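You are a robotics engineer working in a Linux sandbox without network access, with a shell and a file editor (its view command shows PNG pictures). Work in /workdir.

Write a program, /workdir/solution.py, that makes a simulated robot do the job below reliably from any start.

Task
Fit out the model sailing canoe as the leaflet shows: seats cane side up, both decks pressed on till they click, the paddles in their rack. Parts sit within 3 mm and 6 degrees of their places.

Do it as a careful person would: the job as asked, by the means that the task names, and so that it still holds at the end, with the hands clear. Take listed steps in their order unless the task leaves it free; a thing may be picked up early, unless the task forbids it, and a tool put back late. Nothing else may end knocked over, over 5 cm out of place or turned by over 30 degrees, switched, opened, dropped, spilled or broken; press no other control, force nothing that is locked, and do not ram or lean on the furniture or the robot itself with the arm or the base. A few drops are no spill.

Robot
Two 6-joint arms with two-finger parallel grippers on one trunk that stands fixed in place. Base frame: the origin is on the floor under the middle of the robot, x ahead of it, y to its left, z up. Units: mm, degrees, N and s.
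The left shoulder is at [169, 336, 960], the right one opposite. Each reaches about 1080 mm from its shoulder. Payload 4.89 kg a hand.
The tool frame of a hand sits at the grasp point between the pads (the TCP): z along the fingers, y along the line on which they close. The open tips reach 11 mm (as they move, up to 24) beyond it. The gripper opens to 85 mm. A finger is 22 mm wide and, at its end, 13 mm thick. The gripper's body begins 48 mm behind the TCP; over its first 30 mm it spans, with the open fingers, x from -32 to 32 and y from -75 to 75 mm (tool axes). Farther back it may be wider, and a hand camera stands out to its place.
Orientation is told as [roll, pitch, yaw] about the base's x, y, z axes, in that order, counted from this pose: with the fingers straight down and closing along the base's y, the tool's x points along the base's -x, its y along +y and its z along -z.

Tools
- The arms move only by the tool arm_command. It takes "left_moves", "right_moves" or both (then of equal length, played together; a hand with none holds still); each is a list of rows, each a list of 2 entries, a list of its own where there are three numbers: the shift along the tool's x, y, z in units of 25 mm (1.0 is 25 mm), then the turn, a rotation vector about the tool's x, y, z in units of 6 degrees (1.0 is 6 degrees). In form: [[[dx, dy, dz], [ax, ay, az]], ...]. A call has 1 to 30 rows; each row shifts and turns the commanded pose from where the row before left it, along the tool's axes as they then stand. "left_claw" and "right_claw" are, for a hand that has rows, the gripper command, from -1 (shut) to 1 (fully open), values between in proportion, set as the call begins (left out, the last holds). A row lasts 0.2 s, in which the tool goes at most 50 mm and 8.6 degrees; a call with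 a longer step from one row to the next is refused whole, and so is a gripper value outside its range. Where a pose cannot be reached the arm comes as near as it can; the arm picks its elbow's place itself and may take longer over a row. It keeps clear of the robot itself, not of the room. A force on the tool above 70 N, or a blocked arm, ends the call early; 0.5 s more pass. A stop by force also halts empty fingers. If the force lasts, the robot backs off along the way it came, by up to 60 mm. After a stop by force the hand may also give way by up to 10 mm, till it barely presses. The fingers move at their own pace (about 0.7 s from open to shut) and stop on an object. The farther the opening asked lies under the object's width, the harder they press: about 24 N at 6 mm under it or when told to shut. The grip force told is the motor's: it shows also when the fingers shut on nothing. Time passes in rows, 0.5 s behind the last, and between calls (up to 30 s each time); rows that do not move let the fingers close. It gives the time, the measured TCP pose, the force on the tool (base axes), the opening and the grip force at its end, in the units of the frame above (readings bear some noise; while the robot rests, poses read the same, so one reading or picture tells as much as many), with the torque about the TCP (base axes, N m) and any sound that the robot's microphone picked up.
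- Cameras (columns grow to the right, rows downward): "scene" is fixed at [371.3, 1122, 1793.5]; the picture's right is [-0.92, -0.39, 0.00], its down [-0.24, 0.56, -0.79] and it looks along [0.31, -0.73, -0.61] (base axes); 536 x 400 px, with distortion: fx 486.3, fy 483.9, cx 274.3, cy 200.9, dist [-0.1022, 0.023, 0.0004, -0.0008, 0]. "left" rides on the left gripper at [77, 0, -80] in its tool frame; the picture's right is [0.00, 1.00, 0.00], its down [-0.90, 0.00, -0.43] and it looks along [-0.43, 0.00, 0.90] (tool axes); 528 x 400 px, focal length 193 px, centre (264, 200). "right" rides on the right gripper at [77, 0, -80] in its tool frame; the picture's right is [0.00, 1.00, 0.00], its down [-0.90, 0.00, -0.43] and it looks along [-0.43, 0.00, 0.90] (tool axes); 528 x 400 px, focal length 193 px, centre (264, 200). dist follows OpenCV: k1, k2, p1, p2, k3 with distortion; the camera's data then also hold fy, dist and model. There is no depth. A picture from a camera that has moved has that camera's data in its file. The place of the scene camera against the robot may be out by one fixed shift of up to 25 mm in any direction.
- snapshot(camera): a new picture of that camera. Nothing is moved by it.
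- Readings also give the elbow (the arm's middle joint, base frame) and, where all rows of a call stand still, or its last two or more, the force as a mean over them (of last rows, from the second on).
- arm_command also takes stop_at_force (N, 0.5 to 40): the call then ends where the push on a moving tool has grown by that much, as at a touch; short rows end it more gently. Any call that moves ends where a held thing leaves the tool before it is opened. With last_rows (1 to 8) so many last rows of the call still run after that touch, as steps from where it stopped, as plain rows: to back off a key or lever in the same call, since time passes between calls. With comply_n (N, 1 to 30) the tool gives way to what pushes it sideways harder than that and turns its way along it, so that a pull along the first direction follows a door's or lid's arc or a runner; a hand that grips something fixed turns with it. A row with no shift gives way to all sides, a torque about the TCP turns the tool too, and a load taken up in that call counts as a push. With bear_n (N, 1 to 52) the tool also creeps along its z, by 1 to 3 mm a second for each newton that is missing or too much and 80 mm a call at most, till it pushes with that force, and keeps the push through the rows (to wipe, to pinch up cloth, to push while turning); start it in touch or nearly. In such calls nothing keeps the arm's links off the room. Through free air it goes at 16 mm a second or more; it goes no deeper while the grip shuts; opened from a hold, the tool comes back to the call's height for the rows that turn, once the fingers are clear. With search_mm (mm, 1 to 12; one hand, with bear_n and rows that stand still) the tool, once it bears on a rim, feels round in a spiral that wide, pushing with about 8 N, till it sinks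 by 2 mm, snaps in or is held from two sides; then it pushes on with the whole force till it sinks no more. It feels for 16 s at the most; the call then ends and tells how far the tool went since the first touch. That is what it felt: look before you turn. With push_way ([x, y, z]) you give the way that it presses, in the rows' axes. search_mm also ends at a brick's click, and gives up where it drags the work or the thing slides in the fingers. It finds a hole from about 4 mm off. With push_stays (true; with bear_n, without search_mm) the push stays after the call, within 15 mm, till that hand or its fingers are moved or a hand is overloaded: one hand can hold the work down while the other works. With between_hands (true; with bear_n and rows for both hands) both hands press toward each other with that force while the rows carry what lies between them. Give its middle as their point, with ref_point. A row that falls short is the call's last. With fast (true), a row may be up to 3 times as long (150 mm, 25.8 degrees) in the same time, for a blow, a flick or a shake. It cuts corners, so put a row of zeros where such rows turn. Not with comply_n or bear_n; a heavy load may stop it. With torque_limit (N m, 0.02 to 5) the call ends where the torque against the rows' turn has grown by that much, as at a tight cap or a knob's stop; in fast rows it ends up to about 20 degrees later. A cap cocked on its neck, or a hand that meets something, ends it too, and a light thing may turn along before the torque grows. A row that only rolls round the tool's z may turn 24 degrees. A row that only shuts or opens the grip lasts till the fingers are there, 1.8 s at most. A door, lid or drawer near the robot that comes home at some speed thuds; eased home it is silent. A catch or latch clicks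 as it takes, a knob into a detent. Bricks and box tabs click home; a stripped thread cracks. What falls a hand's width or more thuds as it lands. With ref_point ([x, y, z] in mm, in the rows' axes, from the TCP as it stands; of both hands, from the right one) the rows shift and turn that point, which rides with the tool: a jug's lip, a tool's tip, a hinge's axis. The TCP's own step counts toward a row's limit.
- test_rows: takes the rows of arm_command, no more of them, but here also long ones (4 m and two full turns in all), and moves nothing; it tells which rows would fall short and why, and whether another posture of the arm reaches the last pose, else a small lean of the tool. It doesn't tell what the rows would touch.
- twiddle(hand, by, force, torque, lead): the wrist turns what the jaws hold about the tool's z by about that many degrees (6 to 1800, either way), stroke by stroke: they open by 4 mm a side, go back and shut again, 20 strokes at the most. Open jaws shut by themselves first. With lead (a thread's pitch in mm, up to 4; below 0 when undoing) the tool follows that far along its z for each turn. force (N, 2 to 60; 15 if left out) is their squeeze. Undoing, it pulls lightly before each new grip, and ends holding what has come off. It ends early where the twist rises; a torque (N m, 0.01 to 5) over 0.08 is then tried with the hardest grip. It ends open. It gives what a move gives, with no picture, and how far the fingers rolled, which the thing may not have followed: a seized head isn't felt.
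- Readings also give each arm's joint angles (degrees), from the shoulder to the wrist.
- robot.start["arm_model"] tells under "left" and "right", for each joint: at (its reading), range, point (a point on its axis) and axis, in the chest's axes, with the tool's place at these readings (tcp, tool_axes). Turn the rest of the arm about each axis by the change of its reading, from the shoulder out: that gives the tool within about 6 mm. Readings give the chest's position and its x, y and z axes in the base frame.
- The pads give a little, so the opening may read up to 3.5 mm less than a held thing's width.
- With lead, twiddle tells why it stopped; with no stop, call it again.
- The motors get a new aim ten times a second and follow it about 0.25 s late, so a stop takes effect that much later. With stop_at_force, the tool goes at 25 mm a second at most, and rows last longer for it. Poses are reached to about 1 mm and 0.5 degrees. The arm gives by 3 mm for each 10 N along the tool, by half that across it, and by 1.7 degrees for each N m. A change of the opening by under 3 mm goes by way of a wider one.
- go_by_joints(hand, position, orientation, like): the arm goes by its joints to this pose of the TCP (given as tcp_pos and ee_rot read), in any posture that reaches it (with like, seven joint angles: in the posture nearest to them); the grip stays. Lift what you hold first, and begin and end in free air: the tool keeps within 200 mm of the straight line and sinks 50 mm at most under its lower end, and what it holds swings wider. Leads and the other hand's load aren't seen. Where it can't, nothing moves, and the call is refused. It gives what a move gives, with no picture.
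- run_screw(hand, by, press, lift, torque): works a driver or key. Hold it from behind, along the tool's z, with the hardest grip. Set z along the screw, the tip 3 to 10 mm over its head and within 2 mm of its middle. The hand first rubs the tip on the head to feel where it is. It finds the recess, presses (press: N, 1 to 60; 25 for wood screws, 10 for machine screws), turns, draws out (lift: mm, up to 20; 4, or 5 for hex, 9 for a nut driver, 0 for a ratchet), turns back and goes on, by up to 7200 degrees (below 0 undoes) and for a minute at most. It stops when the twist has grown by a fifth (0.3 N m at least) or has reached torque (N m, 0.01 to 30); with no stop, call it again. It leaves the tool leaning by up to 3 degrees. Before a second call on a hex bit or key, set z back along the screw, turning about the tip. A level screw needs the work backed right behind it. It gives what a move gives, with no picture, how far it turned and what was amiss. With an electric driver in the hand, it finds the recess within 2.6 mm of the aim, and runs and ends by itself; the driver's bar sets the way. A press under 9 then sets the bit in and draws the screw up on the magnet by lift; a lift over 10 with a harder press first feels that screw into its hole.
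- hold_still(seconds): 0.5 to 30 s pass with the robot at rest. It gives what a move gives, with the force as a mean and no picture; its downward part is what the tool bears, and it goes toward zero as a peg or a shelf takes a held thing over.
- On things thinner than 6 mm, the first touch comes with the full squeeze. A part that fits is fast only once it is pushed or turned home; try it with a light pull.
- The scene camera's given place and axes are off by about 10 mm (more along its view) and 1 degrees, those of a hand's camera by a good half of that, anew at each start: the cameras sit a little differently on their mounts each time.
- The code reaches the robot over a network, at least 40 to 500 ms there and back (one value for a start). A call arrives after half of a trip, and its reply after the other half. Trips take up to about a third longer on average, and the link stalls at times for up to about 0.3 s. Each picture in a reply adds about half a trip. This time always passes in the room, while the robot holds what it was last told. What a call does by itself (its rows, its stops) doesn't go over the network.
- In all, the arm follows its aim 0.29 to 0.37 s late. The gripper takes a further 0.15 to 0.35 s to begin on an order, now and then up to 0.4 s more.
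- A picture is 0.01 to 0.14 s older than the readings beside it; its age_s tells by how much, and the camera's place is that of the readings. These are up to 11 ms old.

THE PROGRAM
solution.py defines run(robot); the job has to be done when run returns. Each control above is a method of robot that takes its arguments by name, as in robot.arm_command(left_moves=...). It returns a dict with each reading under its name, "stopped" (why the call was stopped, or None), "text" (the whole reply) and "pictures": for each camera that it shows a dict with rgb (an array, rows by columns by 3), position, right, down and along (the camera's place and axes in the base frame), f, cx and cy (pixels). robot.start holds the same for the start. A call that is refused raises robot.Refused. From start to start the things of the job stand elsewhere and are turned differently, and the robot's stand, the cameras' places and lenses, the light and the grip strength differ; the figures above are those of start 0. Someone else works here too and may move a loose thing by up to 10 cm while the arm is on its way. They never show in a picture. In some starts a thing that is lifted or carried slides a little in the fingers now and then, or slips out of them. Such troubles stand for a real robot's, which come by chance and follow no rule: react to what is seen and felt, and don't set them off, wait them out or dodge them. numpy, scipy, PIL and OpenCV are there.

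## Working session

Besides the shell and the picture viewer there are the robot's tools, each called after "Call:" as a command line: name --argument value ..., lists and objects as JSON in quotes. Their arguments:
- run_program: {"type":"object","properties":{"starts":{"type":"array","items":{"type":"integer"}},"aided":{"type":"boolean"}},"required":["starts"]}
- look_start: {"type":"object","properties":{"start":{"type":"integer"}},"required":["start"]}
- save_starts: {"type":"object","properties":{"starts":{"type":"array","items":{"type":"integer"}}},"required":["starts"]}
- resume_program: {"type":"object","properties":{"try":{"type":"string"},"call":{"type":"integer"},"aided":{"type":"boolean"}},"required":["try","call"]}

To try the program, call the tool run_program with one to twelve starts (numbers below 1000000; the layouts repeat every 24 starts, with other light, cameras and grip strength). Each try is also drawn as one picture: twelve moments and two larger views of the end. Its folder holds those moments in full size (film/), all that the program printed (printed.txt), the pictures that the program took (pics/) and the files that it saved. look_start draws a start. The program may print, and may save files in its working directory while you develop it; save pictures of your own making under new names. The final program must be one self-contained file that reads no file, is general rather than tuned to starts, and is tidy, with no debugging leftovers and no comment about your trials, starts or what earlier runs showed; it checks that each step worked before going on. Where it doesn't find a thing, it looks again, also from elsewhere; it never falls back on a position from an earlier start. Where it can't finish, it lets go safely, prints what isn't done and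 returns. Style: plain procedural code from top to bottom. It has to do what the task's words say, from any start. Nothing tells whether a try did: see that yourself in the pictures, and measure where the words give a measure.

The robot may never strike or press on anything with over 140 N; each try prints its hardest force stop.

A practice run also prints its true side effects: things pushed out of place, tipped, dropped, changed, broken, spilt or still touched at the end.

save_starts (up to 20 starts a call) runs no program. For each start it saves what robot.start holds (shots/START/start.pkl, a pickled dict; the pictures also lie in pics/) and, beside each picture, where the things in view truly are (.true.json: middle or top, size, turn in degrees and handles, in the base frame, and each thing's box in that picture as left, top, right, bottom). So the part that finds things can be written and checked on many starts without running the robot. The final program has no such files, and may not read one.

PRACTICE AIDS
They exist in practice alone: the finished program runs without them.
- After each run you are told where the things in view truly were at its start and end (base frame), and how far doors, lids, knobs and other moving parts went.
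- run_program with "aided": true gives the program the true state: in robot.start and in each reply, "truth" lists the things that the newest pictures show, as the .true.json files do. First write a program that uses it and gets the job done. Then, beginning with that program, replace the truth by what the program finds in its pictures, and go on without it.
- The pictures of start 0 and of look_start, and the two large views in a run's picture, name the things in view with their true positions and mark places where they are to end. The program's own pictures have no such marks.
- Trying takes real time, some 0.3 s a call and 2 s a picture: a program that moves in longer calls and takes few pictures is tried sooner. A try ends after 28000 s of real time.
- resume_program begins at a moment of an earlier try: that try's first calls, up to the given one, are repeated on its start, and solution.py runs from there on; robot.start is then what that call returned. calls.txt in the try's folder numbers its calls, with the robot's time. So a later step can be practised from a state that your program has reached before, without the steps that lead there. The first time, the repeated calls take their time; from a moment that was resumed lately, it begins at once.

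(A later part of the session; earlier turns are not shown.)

```bash
cd /workdir && cat src/c_vision.py
```

```text
# ---------------------------------------------------------------- pictures

# Paint, then mean and spread of lightness, red over green and green over blue: logarithms, against the table.
PALETTE = [
    ("table", (-0.1, 0.0, 0.0), (0.25, 0.018, 0.028)),
    ("tan", (0.12, 0.17, 0.42), (0.14, 0.035, 0.1)),
    ("tan", (-0.15, 0.14, 0.28), (0.26, 0.04, 0.08)),
    ("tan", (0.2, 0.08, 0.42), (0.14, 0.04, 0.1)),
    ("tan", (0.0, 0.18, 0.6), (0.15, 0.04, 0.12)),
    ("brown", (-1.35, 0.3, 0.12), (0.3, 0.14, 0.14)),
    ("brown", (-0.85, 0.41, 0.24), (0.22, 0.06, 0.06)),
    ("brown", (-0.6, 0.27, 0.09), (0.22, 0.06, 0.045)),
    ("brown", (-0.15, 0.13, 0.02), (0.22, 0.04, 0.025)),
    ("brass", (-0.3, 0.24, 0.85), (0.35, 0.08, 0.2)),
    ("brass", (-1.5, 0.53, 1.0), (0.3, 0.08, 0.3)),
    ("blue", (-0.38, -0.21, -0.25), (0.28, 0.045, 0.045)),
    ("ash", (-0.45, 0.3, 0.42), (0.28, 0.055, 0.13)),
    ("cedar", (-0.15, 0.37, 0.47), (0.17, 0.06, 0.13)),
    ("cedar", (-0.63, 0.52, 0.65), (0.27, 0.08, 0.15)),
    ("white", (0.3, 0.05, 0.05), (0.1, 0.02, 0.035)),
    ("white", (0.1, 0.07, 0.11), (0.18, 0.02, 0.035)),
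    ("red", (-0.75, 0.9, 0.1), (0.22, 0.2, 0.1)),
    ("dark", (-1.9, 0.15, 0.05), (0.4, 0.2, 0.2)),
]


def colour_features(rgb):
    logs = np.log(cv2.GaussianBlur(rgb, (0, 0), 0.6) + 6)
    features = np.dstack([logs.mean(2), logs[..., 0] - logs[..., 1], logs[..., 1] - logs[..., 2]])
    top = features[:235].reshape(-1, 3)
    grey = top[(np.abs(top - (4.9, -0.05, 0.05)) < (0.5, 0.12, 0.12)).all(1)]
    return features - (np.median(grey, 0) if len(grey) > 2000 else (4.95, -0.05, 0.05)).astype(np.float32)


def paint_maps(rgb):
    """For each paint, how likely each pixel is to show it, from 0 to 255."""
    features = colour_features(rgb)
    maps = np.zeros((len(PAINTS), *rgb.shape[:2]), np.float32)
    for paint, mean, spread in PALETTE:
        maps[PAINTS.index(paint)] += np.exp(-(((features - np.float32(mean)) / np.float32(spread)) ** 2).sum(2) / 2)
    return np.array([np.uint8(255 * one / (one + maps[1] * (paint != "table") + 0.03)) for paint, one in zip(PAINTS, maps)])


def camera_of(world, view):
    return view["told"] @ world["mount"][view["hand"]]


def project(world, view, points):
    """Pixels of the points, and the points in the camera's frame."""
    local = moved(inverse(camera_of(world, view)), points)
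    depth = np.maximum(local[..., 2:], 1.0)
    return local[..., :2] / depth * view["f"] + view["centre"], local


def sample(image, pixels):
    flat = np.float32(pixels).reshape(-1, 2)
    padded = np.resize(flat, (len(flat) // 1000 + 1, 1000, 2)) if len(flat) else np.zeros((1, 1, 2), np.float32)
    values = cv2.remap(image, padded, None, cv2.INTER_LINEAR).reshape(-1, *image.shape[2:])
    return values[:len(flat)].reshape(*pixels.shape[:-1], *image.shape[2:])


def clear_of_hand(view, mount):
    """A mask of the pixels that the hand's own fingers leave free."""
    mask = np.ones(view["rgb"].shape[:2], np.float32)
    to_camera = inverse(view["told"] @ mount) @ view["tool"]
    for middle, half in zip(*gripper_boxes(view["gap"])):
        if middle[2] > -90:
            local = moved(to_camera, middle + (half + 0.7) * box((-1, 1), (-1, 1), (-1, 1)))
            pixels = local[:, :2] / np.maximum(local[:, 2:], 5) * view["f"] + view["centre"]
            cv2.fillConvexPoly(mask, cv2.convexHull(pixels.round().astype(np.int32)), 0)
    mask[:3], mask[-3:], mask[:, :3], mask[:, -3:] = 0, 0, 0, 0
    return mask


def in_sight(world, view, points, ignore=()):
    """Which points the view shows, with none of the known things in front of them."""
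    pixels, local = project(world, view, points)
    seen = (local[:, 2] > 20) & (sample(view["free"], pixels) > 0.99)
    eye = camera_of(world, view)[:3, 3]
    for name, pose in world["poses"].items():
        if name not in ignore and seen.any():
            seen[seen] = ~hidden_by(world["shapes"][name], pose, eye, points[seen])
    return seen


def visible_edges(world, view, name, pose):
    """The edge samples of a thing that a view shows, and which of them are on its outline."""
    shape, eye = world["shapes"][name], camera_of(world, view)[:3, 3]
    edges = shape["edges"]
    rays = unit(moved(inverse(pose), eye) - edges[:, :3])
    left, right = (rays * edges[:, 6:9]).sum(1), (rays * edges[:, 9:12]).sum(1)
    outline = (left > 0) != (right > 0)
    facing = np.minimum(left, right)
    keep = outline | (edges[:, 13] == 0) & (facing > 0.25) | (edges[:, 13] == 2) & (facing > 0.3)
    points = moved(pose, edges[keep, :3])
    keep[keep] = in_sight(world, view, points, [name]) & ~hidden_by(shape, pose, eye, points)
    edges = edges.copy()
    edges[(right > 0) & (left <= 0), 3:6] *= -1
    outward = unit(np.cross(edges[:, 3:6], rays))
    corner = (edges[:, 6:9] + edges[:, 9:12]) / (1.001 + (edges[:, 6:9] * edges[:, 9:12]).sum(1, keepdims=True))
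    edges[:, :3] += shape["bevel"] * (np.where(outline[:, None], outward, unit(corner)) - corner)
    return edges[keep], (outline | (edges[:, 13] == 2))[keep]


def match_edges(world, view, pose, edges, outline, reach):
    """Looks across each edge sample for the edge in the picture: offset in pixels, weight, pixels per mm."""
    points = moved(pose, edges[:, :3])
    pixels, local = project(world, view, points)
    along = unit(project(world, view, moved(pose, edges[:, :3] + 0.1 * edges[:, 3:6]))[0] - pixels)
    across = np.c_[-along[:, 1], along[:, 0]]
    steps = np.arange(-reach - 2, reach + 2.1, 0.5)
    spots = pixels[:, None] + steps[:, None] * across[:, None]
    colours = sum(sample(view["rgb"], spots + side * along[:, None]) for side in (-0.8, 0, 0.8)) / 3
    slope = np.linalg.norm(colours[:, 5:-3] - colours[:, 3:-5], axis=2)
    before = np.linalg.norm(colours[:, 4:-4] - colours[:, 2:-6], axis=2)
    after = np.linalg.norm(colours[:, 6:-2] - colours[:, 4:-4], axis=2)
    paint = np.zeros(spots.shape[:2])
    for index in np.unique(edges[:, 12]).astype(int):
        paint[edges[:, 12] == index] = sample(view["paints"][index], spots[edges[:, 12] == index]) / 255
    inside, outside = paint[:, :-8], paint[:, 8:]
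    belief = np.where(outline[:, None], (0.25 + 0.75 * inside) * (1 - 0.6 * outside), 0.1 + 0.3 * np.maximum(inside, outside))
    worth = (slope >= before) * (slope > after) * belief * slope / (slope + 12)
    best = (worth * np.exp(-(steps[4:-4] / reach) ** 2)).argmax(1)
    rows = np.arange(len(best))
    low, middle, high = before[rows, best], slope[rows, best], after[rows, best]
    offset = steps[4:-4][best] + 0.25 * (high - low) / np.maximum(2 * middle - low - high, 1e-6)
    lever = np.c_[across, -(across * local[:, :2]).sum(1) / local[:, 2]] * view["f"] / local[:, 2:]
    weight = worth[rows, best]
    return np.where(weight > 0, offset, 0), weight, lever @ camera_of(world, view)[:3, :3].T, points


def fit_edges(world, name, pose, views, spread, frame=None, reaches=(6, 4, 3, 2, 2), calibrate=False):
    """Moves a model till its edges meet those in the views; spread says how far it may be off along and about the frame's axes.

    With calibrate, the cameras' mounts are fitted too. Returns the pose and the share of edges that were met.
    """
    guess, hands = pose, list(world["mount"]) if calibrate else []
    frame = shift(*pose[:3, 3]) if frame is None else frame
    in_frame = np.kron(np.eye(2), frame[:3, :3].T)
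    in_frame[:3, 3:] = frame[:3, :3].T @ np.radians(np.cross(np.eye(3), frame[:3, 3] - pose[:3, 3])).T
    stiffness = in_frame.T @ np.diag(1 / np.square(spread)) @ in_frame
    mount_stiffness = 1 / np.square([6, 6, 8, 0.7, 0.7, 0.7])
    for reach in reaches:
        rows, offsets, weights, outlines = [], [], [], []
        for view in views:
            edges, outline = visible_edges(world, view, name, pose)
            offset, weight, lever, points = match_edges(world, view, pose, edges, outline, reach)
            row = np.zeros((len(points), 6 + 6 * len(hands)))
            row[:, :6] = np.c_[lever, np.radians(np.cross(points - pose[:3, 3], lever))]
            if calibrate:
                camera, column = camera_of(world, view), 6 + 6 * hands.index(view["hand"])
                row[:, column:column + 6] = -np.c_[lever @ camera[:3, :3],
                                                   np.radians(np.cross(points - camera[:3, 3], lever)) @ camera[:3, :3]]
            rows.append(row), offsets.append(offset), weights.append(weight), outlines.append(outline)
        rows, offsets, weights = np.vstack(rows), np.concatenate(offsets), np.concatenate(weights)
        prior = np.zeros((rows.shape[1],) * 2)
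        prior[:6, :6] = stiffness
        prior[6:, 6:] = np.diag(np.tile(mount_stiffness, len(hands)))
        drift = np.concatenate([difference(pose, guess), *(difference(world["mount"][hand], np.eye(4)) for hand in hands)])
        step = np.zeros(len(drift))
        for scale in (reach / 2, reach / 3, reach / 4, reach / 5):
            weighted = rows.T * weights / (1 + ((offsets - rows @ step) / scale) ** 2)
            step = np.linalg.solve(weighted @ rows + prior, weighted @ offsets - prior @ drift)
        pose = nudged(pose, step[:6])
        for index, hand in enumerate(hands, 1):
            world["mount"][hand] = world["mount"][hand] @ nudged(np.eye(4), step[6 * index:6 * index + 6])
    met = (np.exp(-((offsets - rows @ step) / 0.8) ** 2) * np.minimum(weights / 0.15, 1))[np.concatenate(outlines)]
    return pose, met.sum() / (len(met) + 5)


def colour_evidence(world, name, view, behind):
    """Paint maps running from -128 to 127, and 0 where the hand or one of the known things may be in the way."""
    mask = np.int8(view["free"])
    for other, pose in world["poses"].items():
        if other != name and other not in behind:
            shape = world["shapes"][other]
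            pixels, local = project(world, view, moved(pose, shape["corners"]))
            for solid in shape["solids"]:
                if local[solid, 2].min() > 5:
                    outline = cv2.convexHull(pixels[solid].round().astype(np.int32))
                    cv2.fillConvexPoly(mask, outline, 0)
                    cv2.polylines(mask, [outline], True, 0, 2)
    return mask * (view["paints"] - 128).view(np.int8), mask


def colour_scores(world, name, poses, views, evidence):
    """How well each pose covers the thing's paint and leaves none of it just outside: 1 at best."""
    if len(poses) > 500:
        return np.concatenate([colour_scores(world, name, half, views, evidence) for half in np.array_split(poses, 2)])
    faces, edges = world["shapes"][name]["few faces"], world["shapes"][name]["few edges"]
    points = np.vstack([faces[:, :3], halo_of(edges)])
    points, paints = np.float32(np.c_[points, np.ones(len(points))].T), np.r_[faces[:, 7], edges[:, 12]].astype(int)
    middles = poses[:, :3] @ np.r_[world["shapes"][name]["middle"], 1]
    total, seen = np.zeros(len(poses)), np.zeros(len(poses))
    for view, (maps, mask) in zip(views, evidence):
        pixels, local = project(world, view, middles)
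        margin = world["shapes"][name]["radius"] * view["f"] / np.maximum(local[:, 2:], 1)
        shown = (np.abs(pixels - view["centre"]) < view["centre"] + margin).all(1) & (local[:, 2] > 20)
        relative = inverse(camera_of(world, view)) @ poses[shown]
        eyes = -np.einsum("nji,nj->ni", relative[:, :3, :3], relative[:, :3, 3])
        area = np.maximum(eyes @ faces[:, 3:6].T - (faces[:, :3] * faces[:, 3:6]).sum(1), 0)
        left, right = (eyes @ normal.T > (edges[:, :3] * normal).sum(1) for normal in (edges[:, 6:9], edges[:, 9:12]))
        halo = left != right
        weights = np.c_[area * (0.65 / (area.sum(1, keepdims=True) + 1e-6)), halo * (-0.35 / (halo.sum(1, keepdims=True) + 1e-6))]
        x, y, z = (np.float32(relative[:, axis]) @ points for axis in range(3))
        scale = np.float32(view["f"]) / np.maximum(z, 1)
        columns = np.clip(x * scale + np.float32(view["centre"][0] + 0.5), 0, mask.shape[1] - 1).astype(np.int32)
        rows = np.clip(y * scale + np.float32(view["centre"][1] + 0.5), 0, mask.shape[0] - 1).astype(np.int32)
        spots = rows * mask.shape[1] + columns
        total[shown] += (weights * maps.take(spots + paints * mask.size)).sum(1) / 127
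        seen[shown] += (np.abs(weights) * mask.take(spots)).sum(1)
    return total / (0.8 * seen + 0.2 * min(len(views), 3))


def scattered(world, poses, spread, frame=None):
    """Each pose with a random step along and about the frame's axes; without one, about the pose's own origin."""
    steps = np.tile(np.eye(4), (len(poses), 1, 1))
    frames = steps.copy()
    frames[:, :3, 3] = poses[:, :3, 3]
    frames = frames if frame is None else frame
    steps[:, :3, 3] = world["random"].normal(size=(len(poses), 3)) * spread[:3]
    steps[:, :3, :3] = Rotation.from_rotvec(world["random"].normal(size=(len(poses), 3)) * spread[3:], degrees=True).as_matrix()
    return frames @ steps @ inverse(frames) @ poses


def best_distinct(poses, scores, count, distance, angle):
    chosen, scores = [], scores.copy()
    while len(chosen) < count and np.isfinite(scores).any():
        best = poses[scores.argmax()]
        chosen.append(best)
        aligned = (poses[:, :3, :3] * best[:3, :3]).sum((1, 2)) > 1 + 2 * np.cos(np.radians(angle))
        scores[aligned & (np.linalg.norm(poses[:, :3, 3] - best[:3, 3], axis=1) < distance)] = -np.inf
    return np.array(chosen)


def seeds_on_paint(world, name, stances, views, evidence, count=4000):
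    """Random poses, each in one of the stances over the table, that put some face of the thing on a patch of its paint."""
    random, shape = world["random"], world["shapes"][name]
    paint = np.bincount(shape["few faces"][:, 7].astype(int)).argmax()
    faces = shape["few faces"][shape["few faces"][:, 7] == paint, :3]
    rays, eyes, chances = [], [], []
    for view, (maps, _) in zip(views, evidence):
        camera = camera_of(world, view)
        mask = cv2.morphologyEx(np.uint8(maps[paint] > 38), cv2.MORPH_OPEN, np.ones((2, 2)))
        _, patches, statistics, _ = cv2.connectedComponentsWithStats(mask)
        pixels = np.argwhere(mask)[:, ::-1]
        rays.append(np.c_[(pixels - view["centre"]) / view["f"], np.ones(len(pixels))] @ camera[:3, :3].T)
        eyes.append(np.tile(camera[:3, 3], (len(pixels), 1)))
        chances.append(1 / np.maximum(statistics[patches[mask > 0], cv2.CC_STAT_AREA], 0.15 * shape["radius"] ** 2))
    rays, eyes, chances = np.vstack(rays), np.vstack(eyes), np.concatenate(chances)
    rays /= np.minimum(rays[:, 2:], -0.05)
    on_table = (eyes + rays * (world["table"] - eyes[:, 2:]))[:, :2]
    chances *= ((on_table > WORK_AREA[0]) & (on_table < WORK_AREA[1] + (2 * shape["radius"], 0))).all(1)
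    if not chances.any():
        return np.zeros((0, 4, 4))
    chosen = random.choice(len(rays), count, p=chances / chances.sum())
    poses = np.tile(shift(z=world["table"]), (count, 1, 1))
    poses[:, :3, :3] = Rotation.from_euler("z", random.uniform(0, 2 * np.pi, (count, 1))).as_matrix()
    poses = poses @ random.choice(stances, count)
    spots = np.einsum("nij,nj->ni", poses[:, :3, :3], random.choice(faces, count)) + poses[:, :3, 3]
    poses[:, :2, 3] += (eyes[chosen] + rays[chosen] * (spots[:, 2:] - eyes[chosen, 2:]) - spots)[:, :2]
    return poses[((poses[:, :2, 3] > WORK_AREA[0]) & (poses[:, :2, 3] < WORK_AREA[1])).all(1)]


def refined(world, name, pose, views, evidence, spread, frame=None):
    """A find: the pose fitted by its edges, the share of edges met, and its colour score."""
    reaches = (10, 7, 4, 3, 2) if world["shapes"][name]["radius"] > 140 else (4, 3, 2, 2)
    pose, met = fit_edges(world, name, pose, views, spread, frame, reaches)
    return pose, met, colour_scores(world, name, pose[None], views, evidence)[0]


def merit(found):
    return found[1] + found[2]


def search(world, name, seeds, views, evidence, spread, frame=None, keep=(16, 4)):
    """Improves the most promising seeds by colour, then by edges, and returns the best find."""
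    if not len(seeds):
        return np.eye(4), 0.0, 0.0
    poses, scores = seeds, colour_scores(world, name, seeds, views, evidence)
    for count, scales in zip(keep, ((1, 1, 1, 0.7, 0.7, 0.5), (0.7, 0.5, 0.5, 0.35, 0.35, 0.25, 0.25, 0.15))):
        poses = best_distinct(poses, scores, count, world["shapes"][name]["radius"] / 4, 20)
        for scale in scales:
            tries = scattered(world, np.repeat(poses, 30, 0), scale * np.array(spread), frame)
            tries[::30] = poses
            scores = colour_scores(world, name, tries, views, evidence).reshape(-1, 30)
            poses, scores = tries[np.arange(len(poses)) * 30 + scores.argmax(1)], scores.max(1)
    return max((refined(world, name, pose, views, evidence, spread, frame) for pose in poses[scores >= scores.max() - 0.2]), key=merit)
```

```bash
cd /workdir && cat src/g_job.py
```

```text
# ---------------------------------------------------------------- watching the held part

SLIGHTLY = np.array([1, 1, 0.4, 0.5, 0.5, 1.5])
JUST_TAKEN = np.array([1.0, 0.5, 0.5, 0.7, 1.0, 0.7])
CARRIED = np.array([0.3, 0.2, 0.2, 0.15, 0.25, 0.2])
ALONG_PADS = np.array([1, 0, 1, 0, 1, 0])


def still_held(world):
    """Whether the fingers still close on the part; if not, it is no longer known where it is."""
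    held = world["held"]
    if held and gap_of(world, held["hand"]) < held["width"] - 2.5:
        world["poses"].pop(held["name"], None)
        world["held"] = None
    return world["held"] is not None


def pads_of(view):
    return view["tool"] @ shift(z=finger_tip(view["gap"]) - 5)


def contours(view):
    """For each pixel, the direction of the picture's edge there as a vector of twice the angle; short where it is faint."""
    logs = cv2.GaussianBlur(np.log(view["rgb"] + 12), (0, 0), 0.8)
    right, down = cv2.Sobel(logs, -1, 1, 0), cv2.Sobel(logs, -1, 0, 1)
    vectors = np.dstack([(right ** 2 - down ** 2).sum(2), (2 * right * down).sum(2)])
    return vectors / (np.linalg.norm(vectors, axis=2, keepdims=True) + 0.1)


def note_marks(world, view):
    """Notes the edges and the grain that the view shows on the held part, to tell later whether it has slid."""
    held, camera, vectors = world["held"], camera_of(world, view), contours(view)
    shape, pose = world["shapes"][held["name"]], view["tool"] @ held["pose"]
    mask, corners = np.zeros_like(view["free"]), project(world, view, moved(pose, shape["corners"]))[0]
    for solid in shape["solids"]:
        cv2.fillConvexPoly(mask, cv2.convexHull(corners[solid].round().astype(np.int32)), 1)
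    spots = np.argwhere(mask * cv2.erode(view["free"], np.ones((3, 3))) * (np.linalg.norm(vectors, axis=2) > 0.3))[:, ::-1]
    spots = spots[::len(spots) // 500 + 1]
    cloud = moved(pose, shape["cloud"])
    pixels, local = project(world, view, cloud[~hidden_by(shape, pose, camera[:3, 3], cloud)])
    depths = local[cKDTree(pixels).query(spots)[1], 2:]
    points = moved(camera, np.c_[(spots - view["centre"]) / view["f"] * depths, depths])
    seen = in_sight(world, view, points, [held["name"]])
    held["marks"] = moved(inverse(pose), points[seen]), sample(vectors, spots[seen]), inverse(camera) @ pose


def follow_marks(world, view):
    """The held part's pose in a later view, and the share of its marks that is met there.

    Between the pads it can only slide, which it mostly does downward, and swing.
    """
    points, vectors, relative = world["held"]["marks"]
    pads, image = pads_of(view), contours(view)
    before = best = camera_of(world, view) @ relative
    for scale, count in ((3, 1500), (2, 500), (1, 300), (0.5, 200), (0.25, 100), (0.12, 100)):
        poses = np.array([best, before, *scattered(world, np.tile(best, (count, 1, 1)), scale * ALONG_PADS, pads)])
        pixels = project(world, view, points @ poses[:, :3, :3].transpose(0, 2, 1) + poses[:, None, :3, 3])[0]
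        met = (sample(image, pixels) * vectors).sum((1, 2)) / ((vectors ** 2).sum() + 2)
        slides = poses @ inverse(before) @ pads - pads
        doubt = np.linalg.norm(slides[:, :3, 3] * (0.02, 0.02, 0.004), axis=1) + 0.85 * np.linalg.norm(slides[:, :3, 0], axis=1)
        best, share = poses[(met - doubt).argmax()], met[(met - doubt).argmax()]
    return best, share


def measure_grip(world, spread):
    """Looks how the held part sits in the fingers. Returns the picture, or None if the part can't be made out."""
    held = world["held"]
    view = look(world, held["hand"])
    pose, share = follow_marks(world, view)
    pose, met = fit_edges(world, held["name"], pose, [view], spread, pads_of(view), reaches=(4, 3, 2, 2))
    if share < 0.2 and met < 0.6:
        return None
    world["poses"][held["name"]], held["pose"] = pose, inverse(view["tool"]) @ pose
    note_marks(world, view)
    return view


# ---------------------------------------------------------------- moving parts

# Where a part is tried, from its aim, if it doesn't sink in.
FEELING_ROUND = [(0, 0), (0.6, 0), (-0.6, 0), (0, 0.6), (0, -0.6), (0.8, 0.8), (-0.8, -0.8), (0.8, -0.8), (-0.8, 0.8),
                 (1.5, 0), (-1.5, 0), (0, 1.5), (0, -1.5)]


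def let_go(world):
    """Opens the fingers a little and lifts them off the part."""
    held, world["held"] = world["held"], None
    tool = tool_of(world, held["hand"])
    world["poses"][held["name"]] = tool @ held["pose"]
    command(world, held["hand"], [STILL] * 4, held["opening"])
    glide(world, held["hand"], rising(tool, HOVER), 4)


def lower(world, target):
    """Lowers the held part till it touches or the tool is at the target, and lets go."""
    if still_held(world):
        glide(world, world["held"]["hand"], target, 2.5, stop_at_force=3)
    if still_held(world):
        let_go(world)


def set_down(world, goal):
    """Lays the held part at a pose on the table, or as near to it as the fingers allow. Returns whether the hand is free."""
    held = world["held"]
    target = goal @ inverse(held["pose"])
    target[2, 3] += max(0, world["table"] + 1 - lowest(target[None], held["width"], load_of(world, held["hand"]))[0])
    if (np.isfinite(strain(world, held["hand"], target[None])[0] + crowding(target, held["width"], held["opening"], obstacles(world, [held["name"]])))
            and travel(world, held["hand"], rising(target, HOVER))):
        lower(world, target)
    return not still_held(world)


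def put_aside(world):
    """Frees the hand, if it still holds a part: a flat one goes to a free spot, a tall one back where it stood."""
    if still_held(world):
        name = world["held"]["name"]
        any(set_down(world, spot) for spot in ([] if name in IN_BLOCK else free_spots(world, name)) + [world["held"]["from"]])


def seems_moved(world, name, view):
    """Whether a last look at a part shows it to be no longer where it was; not so if it has been found there again."""
    pose, evidence = world["poses"][name], evidence_for(world, name, [view])
    if apart(pose, world["doubted"])[0] < 2:
        return False
    here = refined(world, name, pose, [view], evidence, SLIGHTLY)
    seeds = scattered(world, np.tile(pose, (400, 1, 1)), np.array([10, 10, 0, 0, 0, 6]))
    other = search(world, name, seeds, [view], evidence, np.array([2, 2, 0.1, 0.1, 0.1, 2]), keep=(4, 2))
    return merit(here) < 0.6 or merit(other) > merit(here) + 0.15 and apart(other[0], pose)[0] > 3


def take(world, name, plan, views):
    """Grips a part as planned and lifts it. Returns whether it is well held."""
    hand = plan["hand"]
    if not travel(world, hand, rising(world["poses"][name] @ plan["grip"], HOVER), plan["opening"]):
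        return False
    view = look(world, hand)
    if seems_moved(world, name, view):
        world["doubted"] = world["poses"][name]
        return False
    pose = world["poses"][name] = fit_edges(world, name, world["poses"][name], [*views, view], SLIGHTLY, reaches=(3, 2, 2))[0]
    target = pose @ plan["grip"]
    target[2, 3] += max(0, world["table"] + 1 - lowest(target[None], plan["width"])[0])
    glide(world, hand, rising(target, HOVER - 8))
    if glide(world, hand, target, 3, stop_at_force=4):
        left_over = difference(inverse(tool_of(world, hand)) @ target, np.eye(4)) * ALONG_PADS
        command(world, hand, [STILL] * 4, 0)
        if abs(gap_of(world, hand) - plan["width"]) < 2.5:
            world["held"] = {"name": name, "hand": hand, "pose": nudged(np.eye(4), left_over) @ inverse(target) @ pose,
                             "width": plan["width"], "opening": min(plan["width"] + 8, plan["opening"]), "from": pose, "clicked": False}
            return lift(world, target)
        command(world, hand, [STILL] * 4, plan["opening"])
    glide(world, hand, rising(target, HOVER))
    return False


def lift(world, grip):
    """Lifts the part that has just been gripped, or lets it be if it sticks. Returns whether it is well held."""
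    held = world["held"]
    world["put in"].discard(held["name"])
    note_marks(world, look(world, held["hand"]))
    if not glide(world, held["hand"], rising(grip, max(HOVER, PLACES[held["name"]][1] + 8)), 4, stop_at_force=10):
        lower(world, grip)
    return still_held(world) and measure_grip(world, JUST_TAKEN) is not None


def aim(world, name):
    """Looks at the held part and at the hull. Returns the part's goal, or None if the part can't be made out."""
    view = measure_grip(world, CARRIED)
    if view is None:
        return None
    hull, met = fit_edges(world, "hull", world["poses"]["hull"], [view], [0.4, 0.4, 0.15, 0.03, 0.03, 0.1])
    if met < 0.55:
        return None
    if apart(hull, world["poses"]["hull"])[0] > 1.5:
        move_hull(world, hull)
    return hull @ inverse(world["poses"]["hull"]) @ nearest_goal(world, name)


def press_home(world, goal):
    """Lowers the held part till it bears, and presses a deck till it clicks. Returns whether it went home."""
    held = world["held"]
    hand, name, seat = held["hand"], held["name"], (goal @ inverse(held["pose"]))[2, 3]
    bear_down(world, hand, 3, seat + 0.8)
    if not still_held(world):
        return False
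    if name in DECKS:
        for force in (6, 14):
            if not held["clicked"] and tool_of(world, hand)[2, 3] < seat + 3:
                bear_down(world, hand, force, seat)
                bear_down(world, hand, 2, seat)
        return still_held(world) and held["clicked"]
    pose, share = follow_marks(world, look(world, hand))
    step = difference(pose, goal)
    return share > 0.2 and -2.5 < step[2] < 1.6 and np.linalg.norm(step[3:]) < 3


def hover(world, name, offset):
    """Brings the held part, by sight, to just over its place. Returns its goal, or None if that fails."""
    held, depth = world["held"], PLACES[name][1]
    for height in (depth + 4, depth + 2.5):
        goal = aim(world, name) if still_held(world) else None
        if goal is None:
            return None
        over = shift(*offset, height) @ goal @ inverse(held["pose"])
        if not glide(world, held["hand"], over, stop_at_force=4):
            return None
    settle(world, held["hand"], over, held["pose"][:3, 3])
    return goal if still_held(world) else None


def insert(world, goal):
    """Carries the held part to its place and sets it in. Returns whether it went home."""
    held, mishaps = world["held"], 0
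    hand, name, depth = held["hand"], held["name"], PLACES[held["name"]][1]
    place = inverse(world["poses"]["hull"]) @ goal
    for offset in FEELING_ROUND:
        above = shift(z=depth + 22) @ world["poses"]["hull"] @ place @ inverse(held["pose"])
        if not travel(world, hand, above):
            break
        goal = hover(world, name, offset)
        if goal is not None and press_home(world, goal):
            if name in LEANS:
                glide(world, hand, leaning(name, goal, (0, LEANS[name])) @ world["commanded"][hand], 1.5, stop_at_force=3)
            world["put in"].add(name)
            let_go(world)
            return True
        if still_held(world):
            glide(world, hand, shift(z=max(above[2, 3] - tool_of(world, hand)[2, 3], 1)) @ world["commanded"][hand], 3, stop_at_force=10)
        mishaps += goal is None
        if not still_held(world) or mishaps > 2:
            break
        if goal is None and mishaps == 2:
            survey(world)
    return False


# ---------------------------------------------------------------- the job

def move_part(world, name, views):
    """Takes a part to its place; if it can't be gripped well, it or what lies on it goes to a free spot. Returns whether that worked."""
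    part = lying_on(world, name) or name
    plan = plan_fitting(world, name, world["poses"][name]) if part == name else None
    if plan:
        return take(world, name, plan, views) and insert(world, plan["goal"])
    views = views if part == name else locate(world, part)
    plan = views and plan_shifting(world, part)
    return plan and take(world, part, plan, views) and set_down(world, plan["goal"])


def fit_part(world, name):
    """Works on a part till it is seen to sit in its place. Returns whether it does."""
    for _ in range(8):
        views = locate(world, name)
        if views and in_place(world, name, world["poses"][name]):
            world["fitted"].append(name)
            return True
        if not views or HELD_IN_BY.get(name) in world["fitted"]:
            break
        if not move_part(world, name, views):
            put_aside(world)
            if world["held"]:
                break
            survey(world)
    return False


def check_canoe(world):
    """Looks the canoe over; a part that no longer seems to be in its place doesn't count as fitted."""
    views = close_views(world, "hull") or overview(world)
    for name in list(world["fitted"]):
        pose, met, _ = find_seated(world, name, views)
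        if met < 0.3 or not in_place(world, name, pose):
            world["fitted"].remove(name)


def withdraw(world):
    """Lets go of whatever is still held, on what lies below it, and takes both hands away."""
    put_aside(world)
    if world["held"]:
        tool = tool_of(world, world["held"]["hand"])
        lower(world, shift(z=world["table"] - lowest(tool[None], world["held"]["width"], load_of(world, world["held"]["hand"]))[0]) @ tool)
    for hand in SIDES:
        go(world, hand, parking(hand))


def run(robot):
    world = {"robot": robot, "reading": robot.start, "chest": np.array(robot.start["chest position"]), "table": TABLE_HEIGHT,
             "random": np.random.default_rng(0), "shapes": build_shapes(), "mount": {hand: np.eye(4) for hand in SIDES},
             "poses": {}, "held": None, "doubted": np.eye(4), "put in": set(), "fitted": []}
    world["commanded"] = {hand: tool_of(world, hand) for hand in SIDES}
    try:
        survey(world)
        if "hull" in world["poses"] and all(fit_part(world, name) for name in PLACES):
            check_canoe(world)
            for name in [name for name in PLACES if name not in world["fitted"]]:
                if not world["held"]:
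                    fit_part(world, name)
    except robot.Refused as refusal:
        print("A call was refused:", refusal)
    withdraw(world)
    missing = [name for name in PLACES if name not in world["fitted"]]
    print("Not fitted: " + ", ".join(missing) if missing else "The canoe is fitted out.")
```

```bash
cd /workdir && cat src/d_arms.py
```

```text
# ---------------------------------------------------------------- arms

SIDES = {"left": 1, "right": -1}
FINGERS_DOWN = np.diag([-1.0, 1.0, -1.0, 1.0])
STILL = [[0, 0, 0], [0, 0, 0]]
LONGEST_STRETCH = 811.0
LINK_RADIUS = 62.0
SAFE_ROOM = 20.0


def tool_of(world, hand):
    pose = shift(*world["reading"][hand + "_tcp_pos"])
    pose[:3, :3] = Rotation.from_euler("xyz", world["reading"][hand + "_ee_rot"], degrees=True).as_matrix()
    return pose @ FINGERS_DOWN


def gap_of(world, hand):
    return world["reading"][hand + "_finger_gap"]


def command(world, hand, rows, gap=None, **options):
    """One call of the arm. Returns why it was stopped, or None.

    Rows count from the pose that the arm was last told, which it meets only to a millimetre or so;
    that pose is kept, and drawn toward the readings a little with each call.
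    """
    if gap is not None:
        options[hand + "_claw"] = float(np.clip(gap / 42.5 - 1, -1, 1))
    world["reading"] = world["robot"].arm_command(**{hand + "_moves": rows}, **options)
    pose, tool = world["commanded"][hand], tool_of(world, hand)
    for way, angle in rows:
        pose = pose @ shift(*np.multiply(way, 25)) @ spin(np.multiply(angle, 6))
    lost = world["reading"]["stopped"] or "bear_n" in options or apart(tool, pose)[0] > 2.5
    world["commanded"][hand] = nudged(pose, difference(tool, pose) * (1 if lost else 0.25))
    if world["held"]:
        for sound in re.findall("snap|click|pop", "".join(re.findall("heard.*", world["reading"]["text"]))):
            world["held"]["clicked"] = sound != "pop"
    return world["reading"]["stopped"]


def follow(world, hand, poses, gap=None, **options):
    """Takes the tool through the poses, a row for each. Returns whether it got to the last."""
    for first in range(0, len(poses), 29):
        chain = [world["commanded"][hand], *poses[first:first + 29]]
        steps = [inverse(before) @ after for before, after in zip(chain, chain[1:])]
        rows = [[(step[:3, 3] / 25).tolist(), (rotation_vector(step) / 6).tolist()] for step in steps]
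        stopped = command(world, hand, rows + [STILL], gap, **options)
        distance, angle = apart(tool_of(world, hand), chain[-1])
        if stopped or distance > 12 or angle > 2:
            return False
    return True


def glide(world, hand, pose, pace=5.0, gap=None, **options):
    """Moves the tool straight to a pose nearby, by pace mm a row."""
    start = world["commanded"][hand]
    step = difference(pose, start)
    count = int(max(np.linalg.norm(step[:3]), 2 * np.linalg.norm(step[3:])) / pace) + 1
    return follow(world, hand, [nudged(start, step * (row + 1) / count) for row in range(count)], gap, **options)


def settle(world, hand, pose, point):
    """Approaches the pose anew till a point that rides with the tool is right over its place."""
    for attempt in range(10):
        miss = (moved(tool_of(world, hand), point) - moved(pose, point))[:2]
        off = np.abs(miss) > 0.25 + 0.02 * attempt
        if not off.any() or not follow(world, hand, [shift(*-1.5 * np.sign(miss) * off) @ pose, pose]):
            break


def bear_down(world, hand, force, floor):
    """Lets the tool sink till it bears with that force or has come down to the height floor."""
    for _ in range(8):
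        before = tool_of(world, hand)
        stopped = command(world, hand, [STILL] * 10, bear_n=force, push_way=(-before[2, :3]).tolist())
        if stopped or not floor < tool_of(world, hand)[2, 3] < before[2, 3] - 0.5:
            break


def posture(world, hand, poses):
    """For tool poses: the arm's stretch, its swivel at the shoulder, the wrist's roll, and points along its links."""
    base = world["chest"] + (60, 420 * SIDES[hand], 0)
    along = poses[:, :3, 2]
    wrist = poses[:, :3, 3] - 242 * along - base
    swivel = np.arctan2(wrist[:, 1], wrist[:, 0]) + SIDES[hand] * np.arcsin(134 / np.maximum(np.hypot(wrist[:, 0], wrist[:, 1]), 140))
    across = np.c_[-np.sin(swivel), np.cos(swivel), 0 * swivel]
    ahead = unit(np.cross(along, across))
    knuckle = wrist - 100 * ahead
    forearm = knuckle + 134 * SIDES[hand] * across
    stretch = np.linalg.norm(forearm, axis=1, keepdims=True)
    elbow = 0.52 * forearm + np.cross(unit(forearm), across) * np.sqrt(np.maximum(425 ** 2 - (0.52 * stretch) ** 2, 0))
    roll = np.arctan2(-(poses[:, :3, 1] * ahead).sum(1), (poses[:, :3, 1] * np.cross(ahead, along)).sum(1))
    links = [a + (b - a) * share for a, b, count in ((wrist + 45 * along, knuckle, 1), (wrist, knuckle, 2), (knuckle, forearm, 3), (forearm, elbow, 8))
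             for share in np.arange(count) / count]
    return stretch[:, 0], np.degrees(swivel), np.degrees(roll), base + np.stack(links, 1)


def strain(world, hand, poses):
    """How near the poses are to the limits of the arm: 0 where they are easy, infinite out of reach."""
    stretch, _, roll, _ = posture(world, hand, poses)
    lean = np.degrees(np.arccos(np.clip(-poses[:, 2, 2], -1, 1)))
    cost = (np.maximum(stretch - 760, 0) / 40) ** 2 + (np.maximum(np.abs(roll) - 110, 0) / 60) ** 2 + (lean / 60) ** 2
    return np.where((stretch < LONGEST_STRETCH) & (stretch > 230) & (np.abs(roll) < 170) & (lean < 68), cost, np.inf)


def obstacles_of(points):
    """The points, highest first, and a tree to search those that stand tall."""
    points = np.float32(points[np.argsort(-points[:, 2])])
    return np.ascontiguousarray(points.T), cKDTree(points[points[:, 2] > TABLE_HEIGHT + 30])


def obstacles(world, ignore=(), cloud="coarse cloud"):
    clouds = [moved(pose, world["shapes"][name][cloud]) for name, pose in world["poses"].items() if name not in ignore]
    return obstacles_of(np.vstack([np.zeros((0, 3)), *clouds]))


@functools.lru_cache(maxsize=None)
def hand_boxes(gap):
    """The boxes of a hand, with a margin round all but the fingers."""
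    middles, halves = gripper_boxes(gap)
    return np.float32(middles), np.float32(halves + 2.0 * (middles[:, 2:] < -20) + 3.0 * (middles[:, 2:] < -70))


def lowest(poses, gap, load=None):
    """The height of the lowest corner of the hand or its load, at each tool pose."""
    middles, halves = hand_boxes(gap)
    heights = (poses[:, 2, :3] @ middles.T - np.abs(poses[:, 2, :3]) @ halves.T).min(1)
    if load:
        heights = np.minimum(heights, (poses[:, 2, :3] @ moved(load[1], load[0]["corners"]).T).min(1))
    return poses[:, 2, 3] + heights


def arm_room(world, hand, poses, scene):
    """How far the links of the arm keep from the obstacles and the table, at each tool pose."""
    links = posture(world, hand, poses)[3]
    return np.minimum(scene[1].query(links, distance_upper_bound=LINK_RADIUS + 50)[0], links[..., 2] - world["table"]).min(1) - LINK_RADIUS


def within(points, low, high):
    """Which of the points, given as rows of x, y and z, lie in a box."""
    return ((points > np.float32(low)[:, None]) & (points < np.float32(high)[:, None])).all(0)


def hand_room(pose, gap, scene, load=None, room=35.0):
    """How far a hand and its load, a shape and its pose in the tool, keep from the obstacles; no more than room."""
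    points = scene[0][:, scene[0][2] > lowest(pose[None], gap, load)[0] - room]
    points = np.float32(pose[:3, :3].T) @ (points - np.float32(pose[:3, 3:]))
    if load:
        corners = moved(load[1], load[0]["corners"])
        near = points[:, within(points, corners.min(0) - room, corners.max(0) + room)].T
        room = min(room, -depth_in(load[0], moved(inverse(load[1]), near)).max(initial=-room))
    middles, halves = hand_boxes(gap)
    for group in (middles[:, 2] > -20, (middles[:, 2] <= -20) & (middles[:, 2] > -70), middles[:, 2] <= -70):
        near = points[:, within(points, (middles - halves)[group].min(0) - room, (middles + halves)[group].max(0) + room)]
        beyond = np.maximum(np.abs(near - middles[group, :, None]) - halves[group, :, None], 0)
        room = min(room, np.sqrt((beyond ** 2).sum(1).min(initial=room ** 2)))
    return room


def open_room(world, hand, poses, gap, scene, load=None):
    """The room that the arm's links have, and that the hand has above whatever may lie about on the table."""
    return np.minimum(arm_room(world, hand, poses, scene), np.maximum(lowest(poses, gap, load) - world["table"] - 25, 2))


def poses_of(states):
    """Tool poses for rows of x, y, z, lean about x and y, and yaw."""
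    states = np.array(states, float).reshape(-1, 6)
    poses = np.tile(np.eye(4), (len(states), 1, 1))
    poses[:, :3, 3] = states[:, :3]
    poses[:, :3, :3] = (Rotation.from_rotvec(states[:, 3:] * (1, 1, 0), degrees=True)
                        * Rotation.from_rotvec(states[:, 3:] * (0, 0, 1), degrees=True)).as_matrix()
    return poses @ FINGERS_DOWN


def state_of(world, hand, pose):
    """The row for a tool pose; its yaw counts as the wrist turns, so that paths between rows pass no stop."""
    lean = unit(np.array([pose[1, 2], -pose[0, 2], 0])) * np.degrees(np.arccos(np.clip(-pose[2, 2], -1, 1)))
    yaw = heading(spin(-lean) @ pose @ FINGERS_DOWN)
    _, swivel, roll, _ = posture(world, hand, pose[None])
    return np.r_[pose[:3, 3], lean[:2], yaw + 360 * np.round((swivel[0] + roll[0] - yaw) / 360)]


def detours(world, start, end):
    """Corner points of paths from start to end, the plain ones first."""
    yield [start, end]
    random = world["random"]
    for attempt in range(1000):
        wildness = min(attempt / 100, random.uniform(0.3, 2))
        top = max(start[2], end[2]) + random.uniform(-10, 40 + 12 * min(attempt, 18))
        halves = []
        for one, other in ((start, end), (end, start)):
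            corner = one + (other - one) * random.uniform(0, min(0.2 + wildness, 0.6)) * (attempt > 8)
            corner[:2] += wildness * np.array([-abs(random.normal(0, 120)), random.normal(0, 60)])
            corner[2] = one[2] + (top - one[2]) * (1 if attempt % 3 == 0 else random.uniform(0.4, 1))
            corner[4] -= min(wildness, 1) * random.uniform(0, 25)
            upward = [one + np.eye(6)[2] * (corner[2] - one[2]) * random.uniform(0.2, 1)] if attempt > 30 and random.random() < 0.6 else []
            halves.append([one, *upward, corner])
        yield halves[0] + halves[1][::-1]


def route(world, hand, target, gap):
    """Poses, a row apart, that lead to the target within reach and clear of everything; None if none is found."""
    ends = np.array([tool_of(world, hand), target])
    load = load_of(world, hand)
    scene = obstacles(world, [world["held"]["name"]] if load else [])
    at_start, at_end = np.minimum(open_room(world, hand, ends, gap, scene, load), [hand_room(pose, gap, scene, load) for pose in ends])
    for attempt, corners in enumerate(detours(world, *(state_of(world, hand, pose) for pose in ends))):
        counts = [int(max(np.linalg.norm((b - a)[:3]) / 5, np.linalg.norm((b - a)[3:]) / 1.3)) + 1 for a, b in zip(corners, corners[1:])]
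        poses = poses_of(np.vstack([np.linspace(a, b, count + 1)[1:] for a, b, count in zip(corners, corners[1:], counts)]))
        steps = np.arange(len(poses))
        needed = np.clip(np.minimum(at_start + 0.6 * steps, at_end + 0.6 * steps[::-1]) - 2.5, 0.5, max(SAFE_ROOM - attempt / 15, 6))
        rooms = open_room(world, hand, poses, gap, scene, load)
        if (rooms < needed).any() or not np.isfinite(strain(world, hand, poses[2:])).all():
            continue
        for index in world["random"].permutation(steps[::2]):
            rooms[index] = hand_room(poses[index], gap, scene, load, min(rooms[index], 35))
            if rooms[index] < needed[index]:
                break
        else:
            return paced(poses, rooms, np.cumsum(counts) - 1)
    return None


def paced(poses, rooms, corners):
    """Thins out a path so that the arm goes the faster the more room it has, and slows down for the corners."""
    rows, index = [], -1
    for corner in corners:
        while index < corner:
            stride = int(np.clip(rooms[max(index, 0):index + 8].min() / 4, 1, 7))
            while apart(poses[min(index + stride, corner)], poses[max(index, 0)])[1] > (6.6 if index >= 0 else 4):
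                stride -= 1
            index = min(index + min(stride, max(3, (corner - index + 1) // 2)), corner)
            rows.append(poses[index])
    return rows


def load_of(world, hand):
    held = world["held"]
    return (world["shapes"][held["name"]], held["pose"]) if held and held["hand"] == hand else None


def parking(hand):
    return shift(400, 600 * SIDES[hand], 1080) @ FINGERS_DOWN


def go(world, hand, target, gap=None):
    """Takes a hand to the target through free air; where no path leads there, it first rises a little."""
    path = route(world, hand, target, gap or gap_of(world, hand))
    if path is None and tool_of(world, hand)[2, 3] < world["table"] + 260:
        glide(world, hand, shift(z=25) @ world["commanded"][hand], 3, stop_at_force=5)
        path = route(world, hand, target, gap or gap_of(world, hand))
    return path is not None and follow(world, hand, path, gap)


def travel(world, hand, target, gap=None):
    """Takes a hand to the target, with the other one out of the way. Returns whether it arrived."""
    other = "right" if hand == "left" else "left"
    parked = apart(tool_of(world, other), parking(other))[0] < 60 or go(world, other, parking(other))
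    return parked and go(world, hand, target, gap)
```

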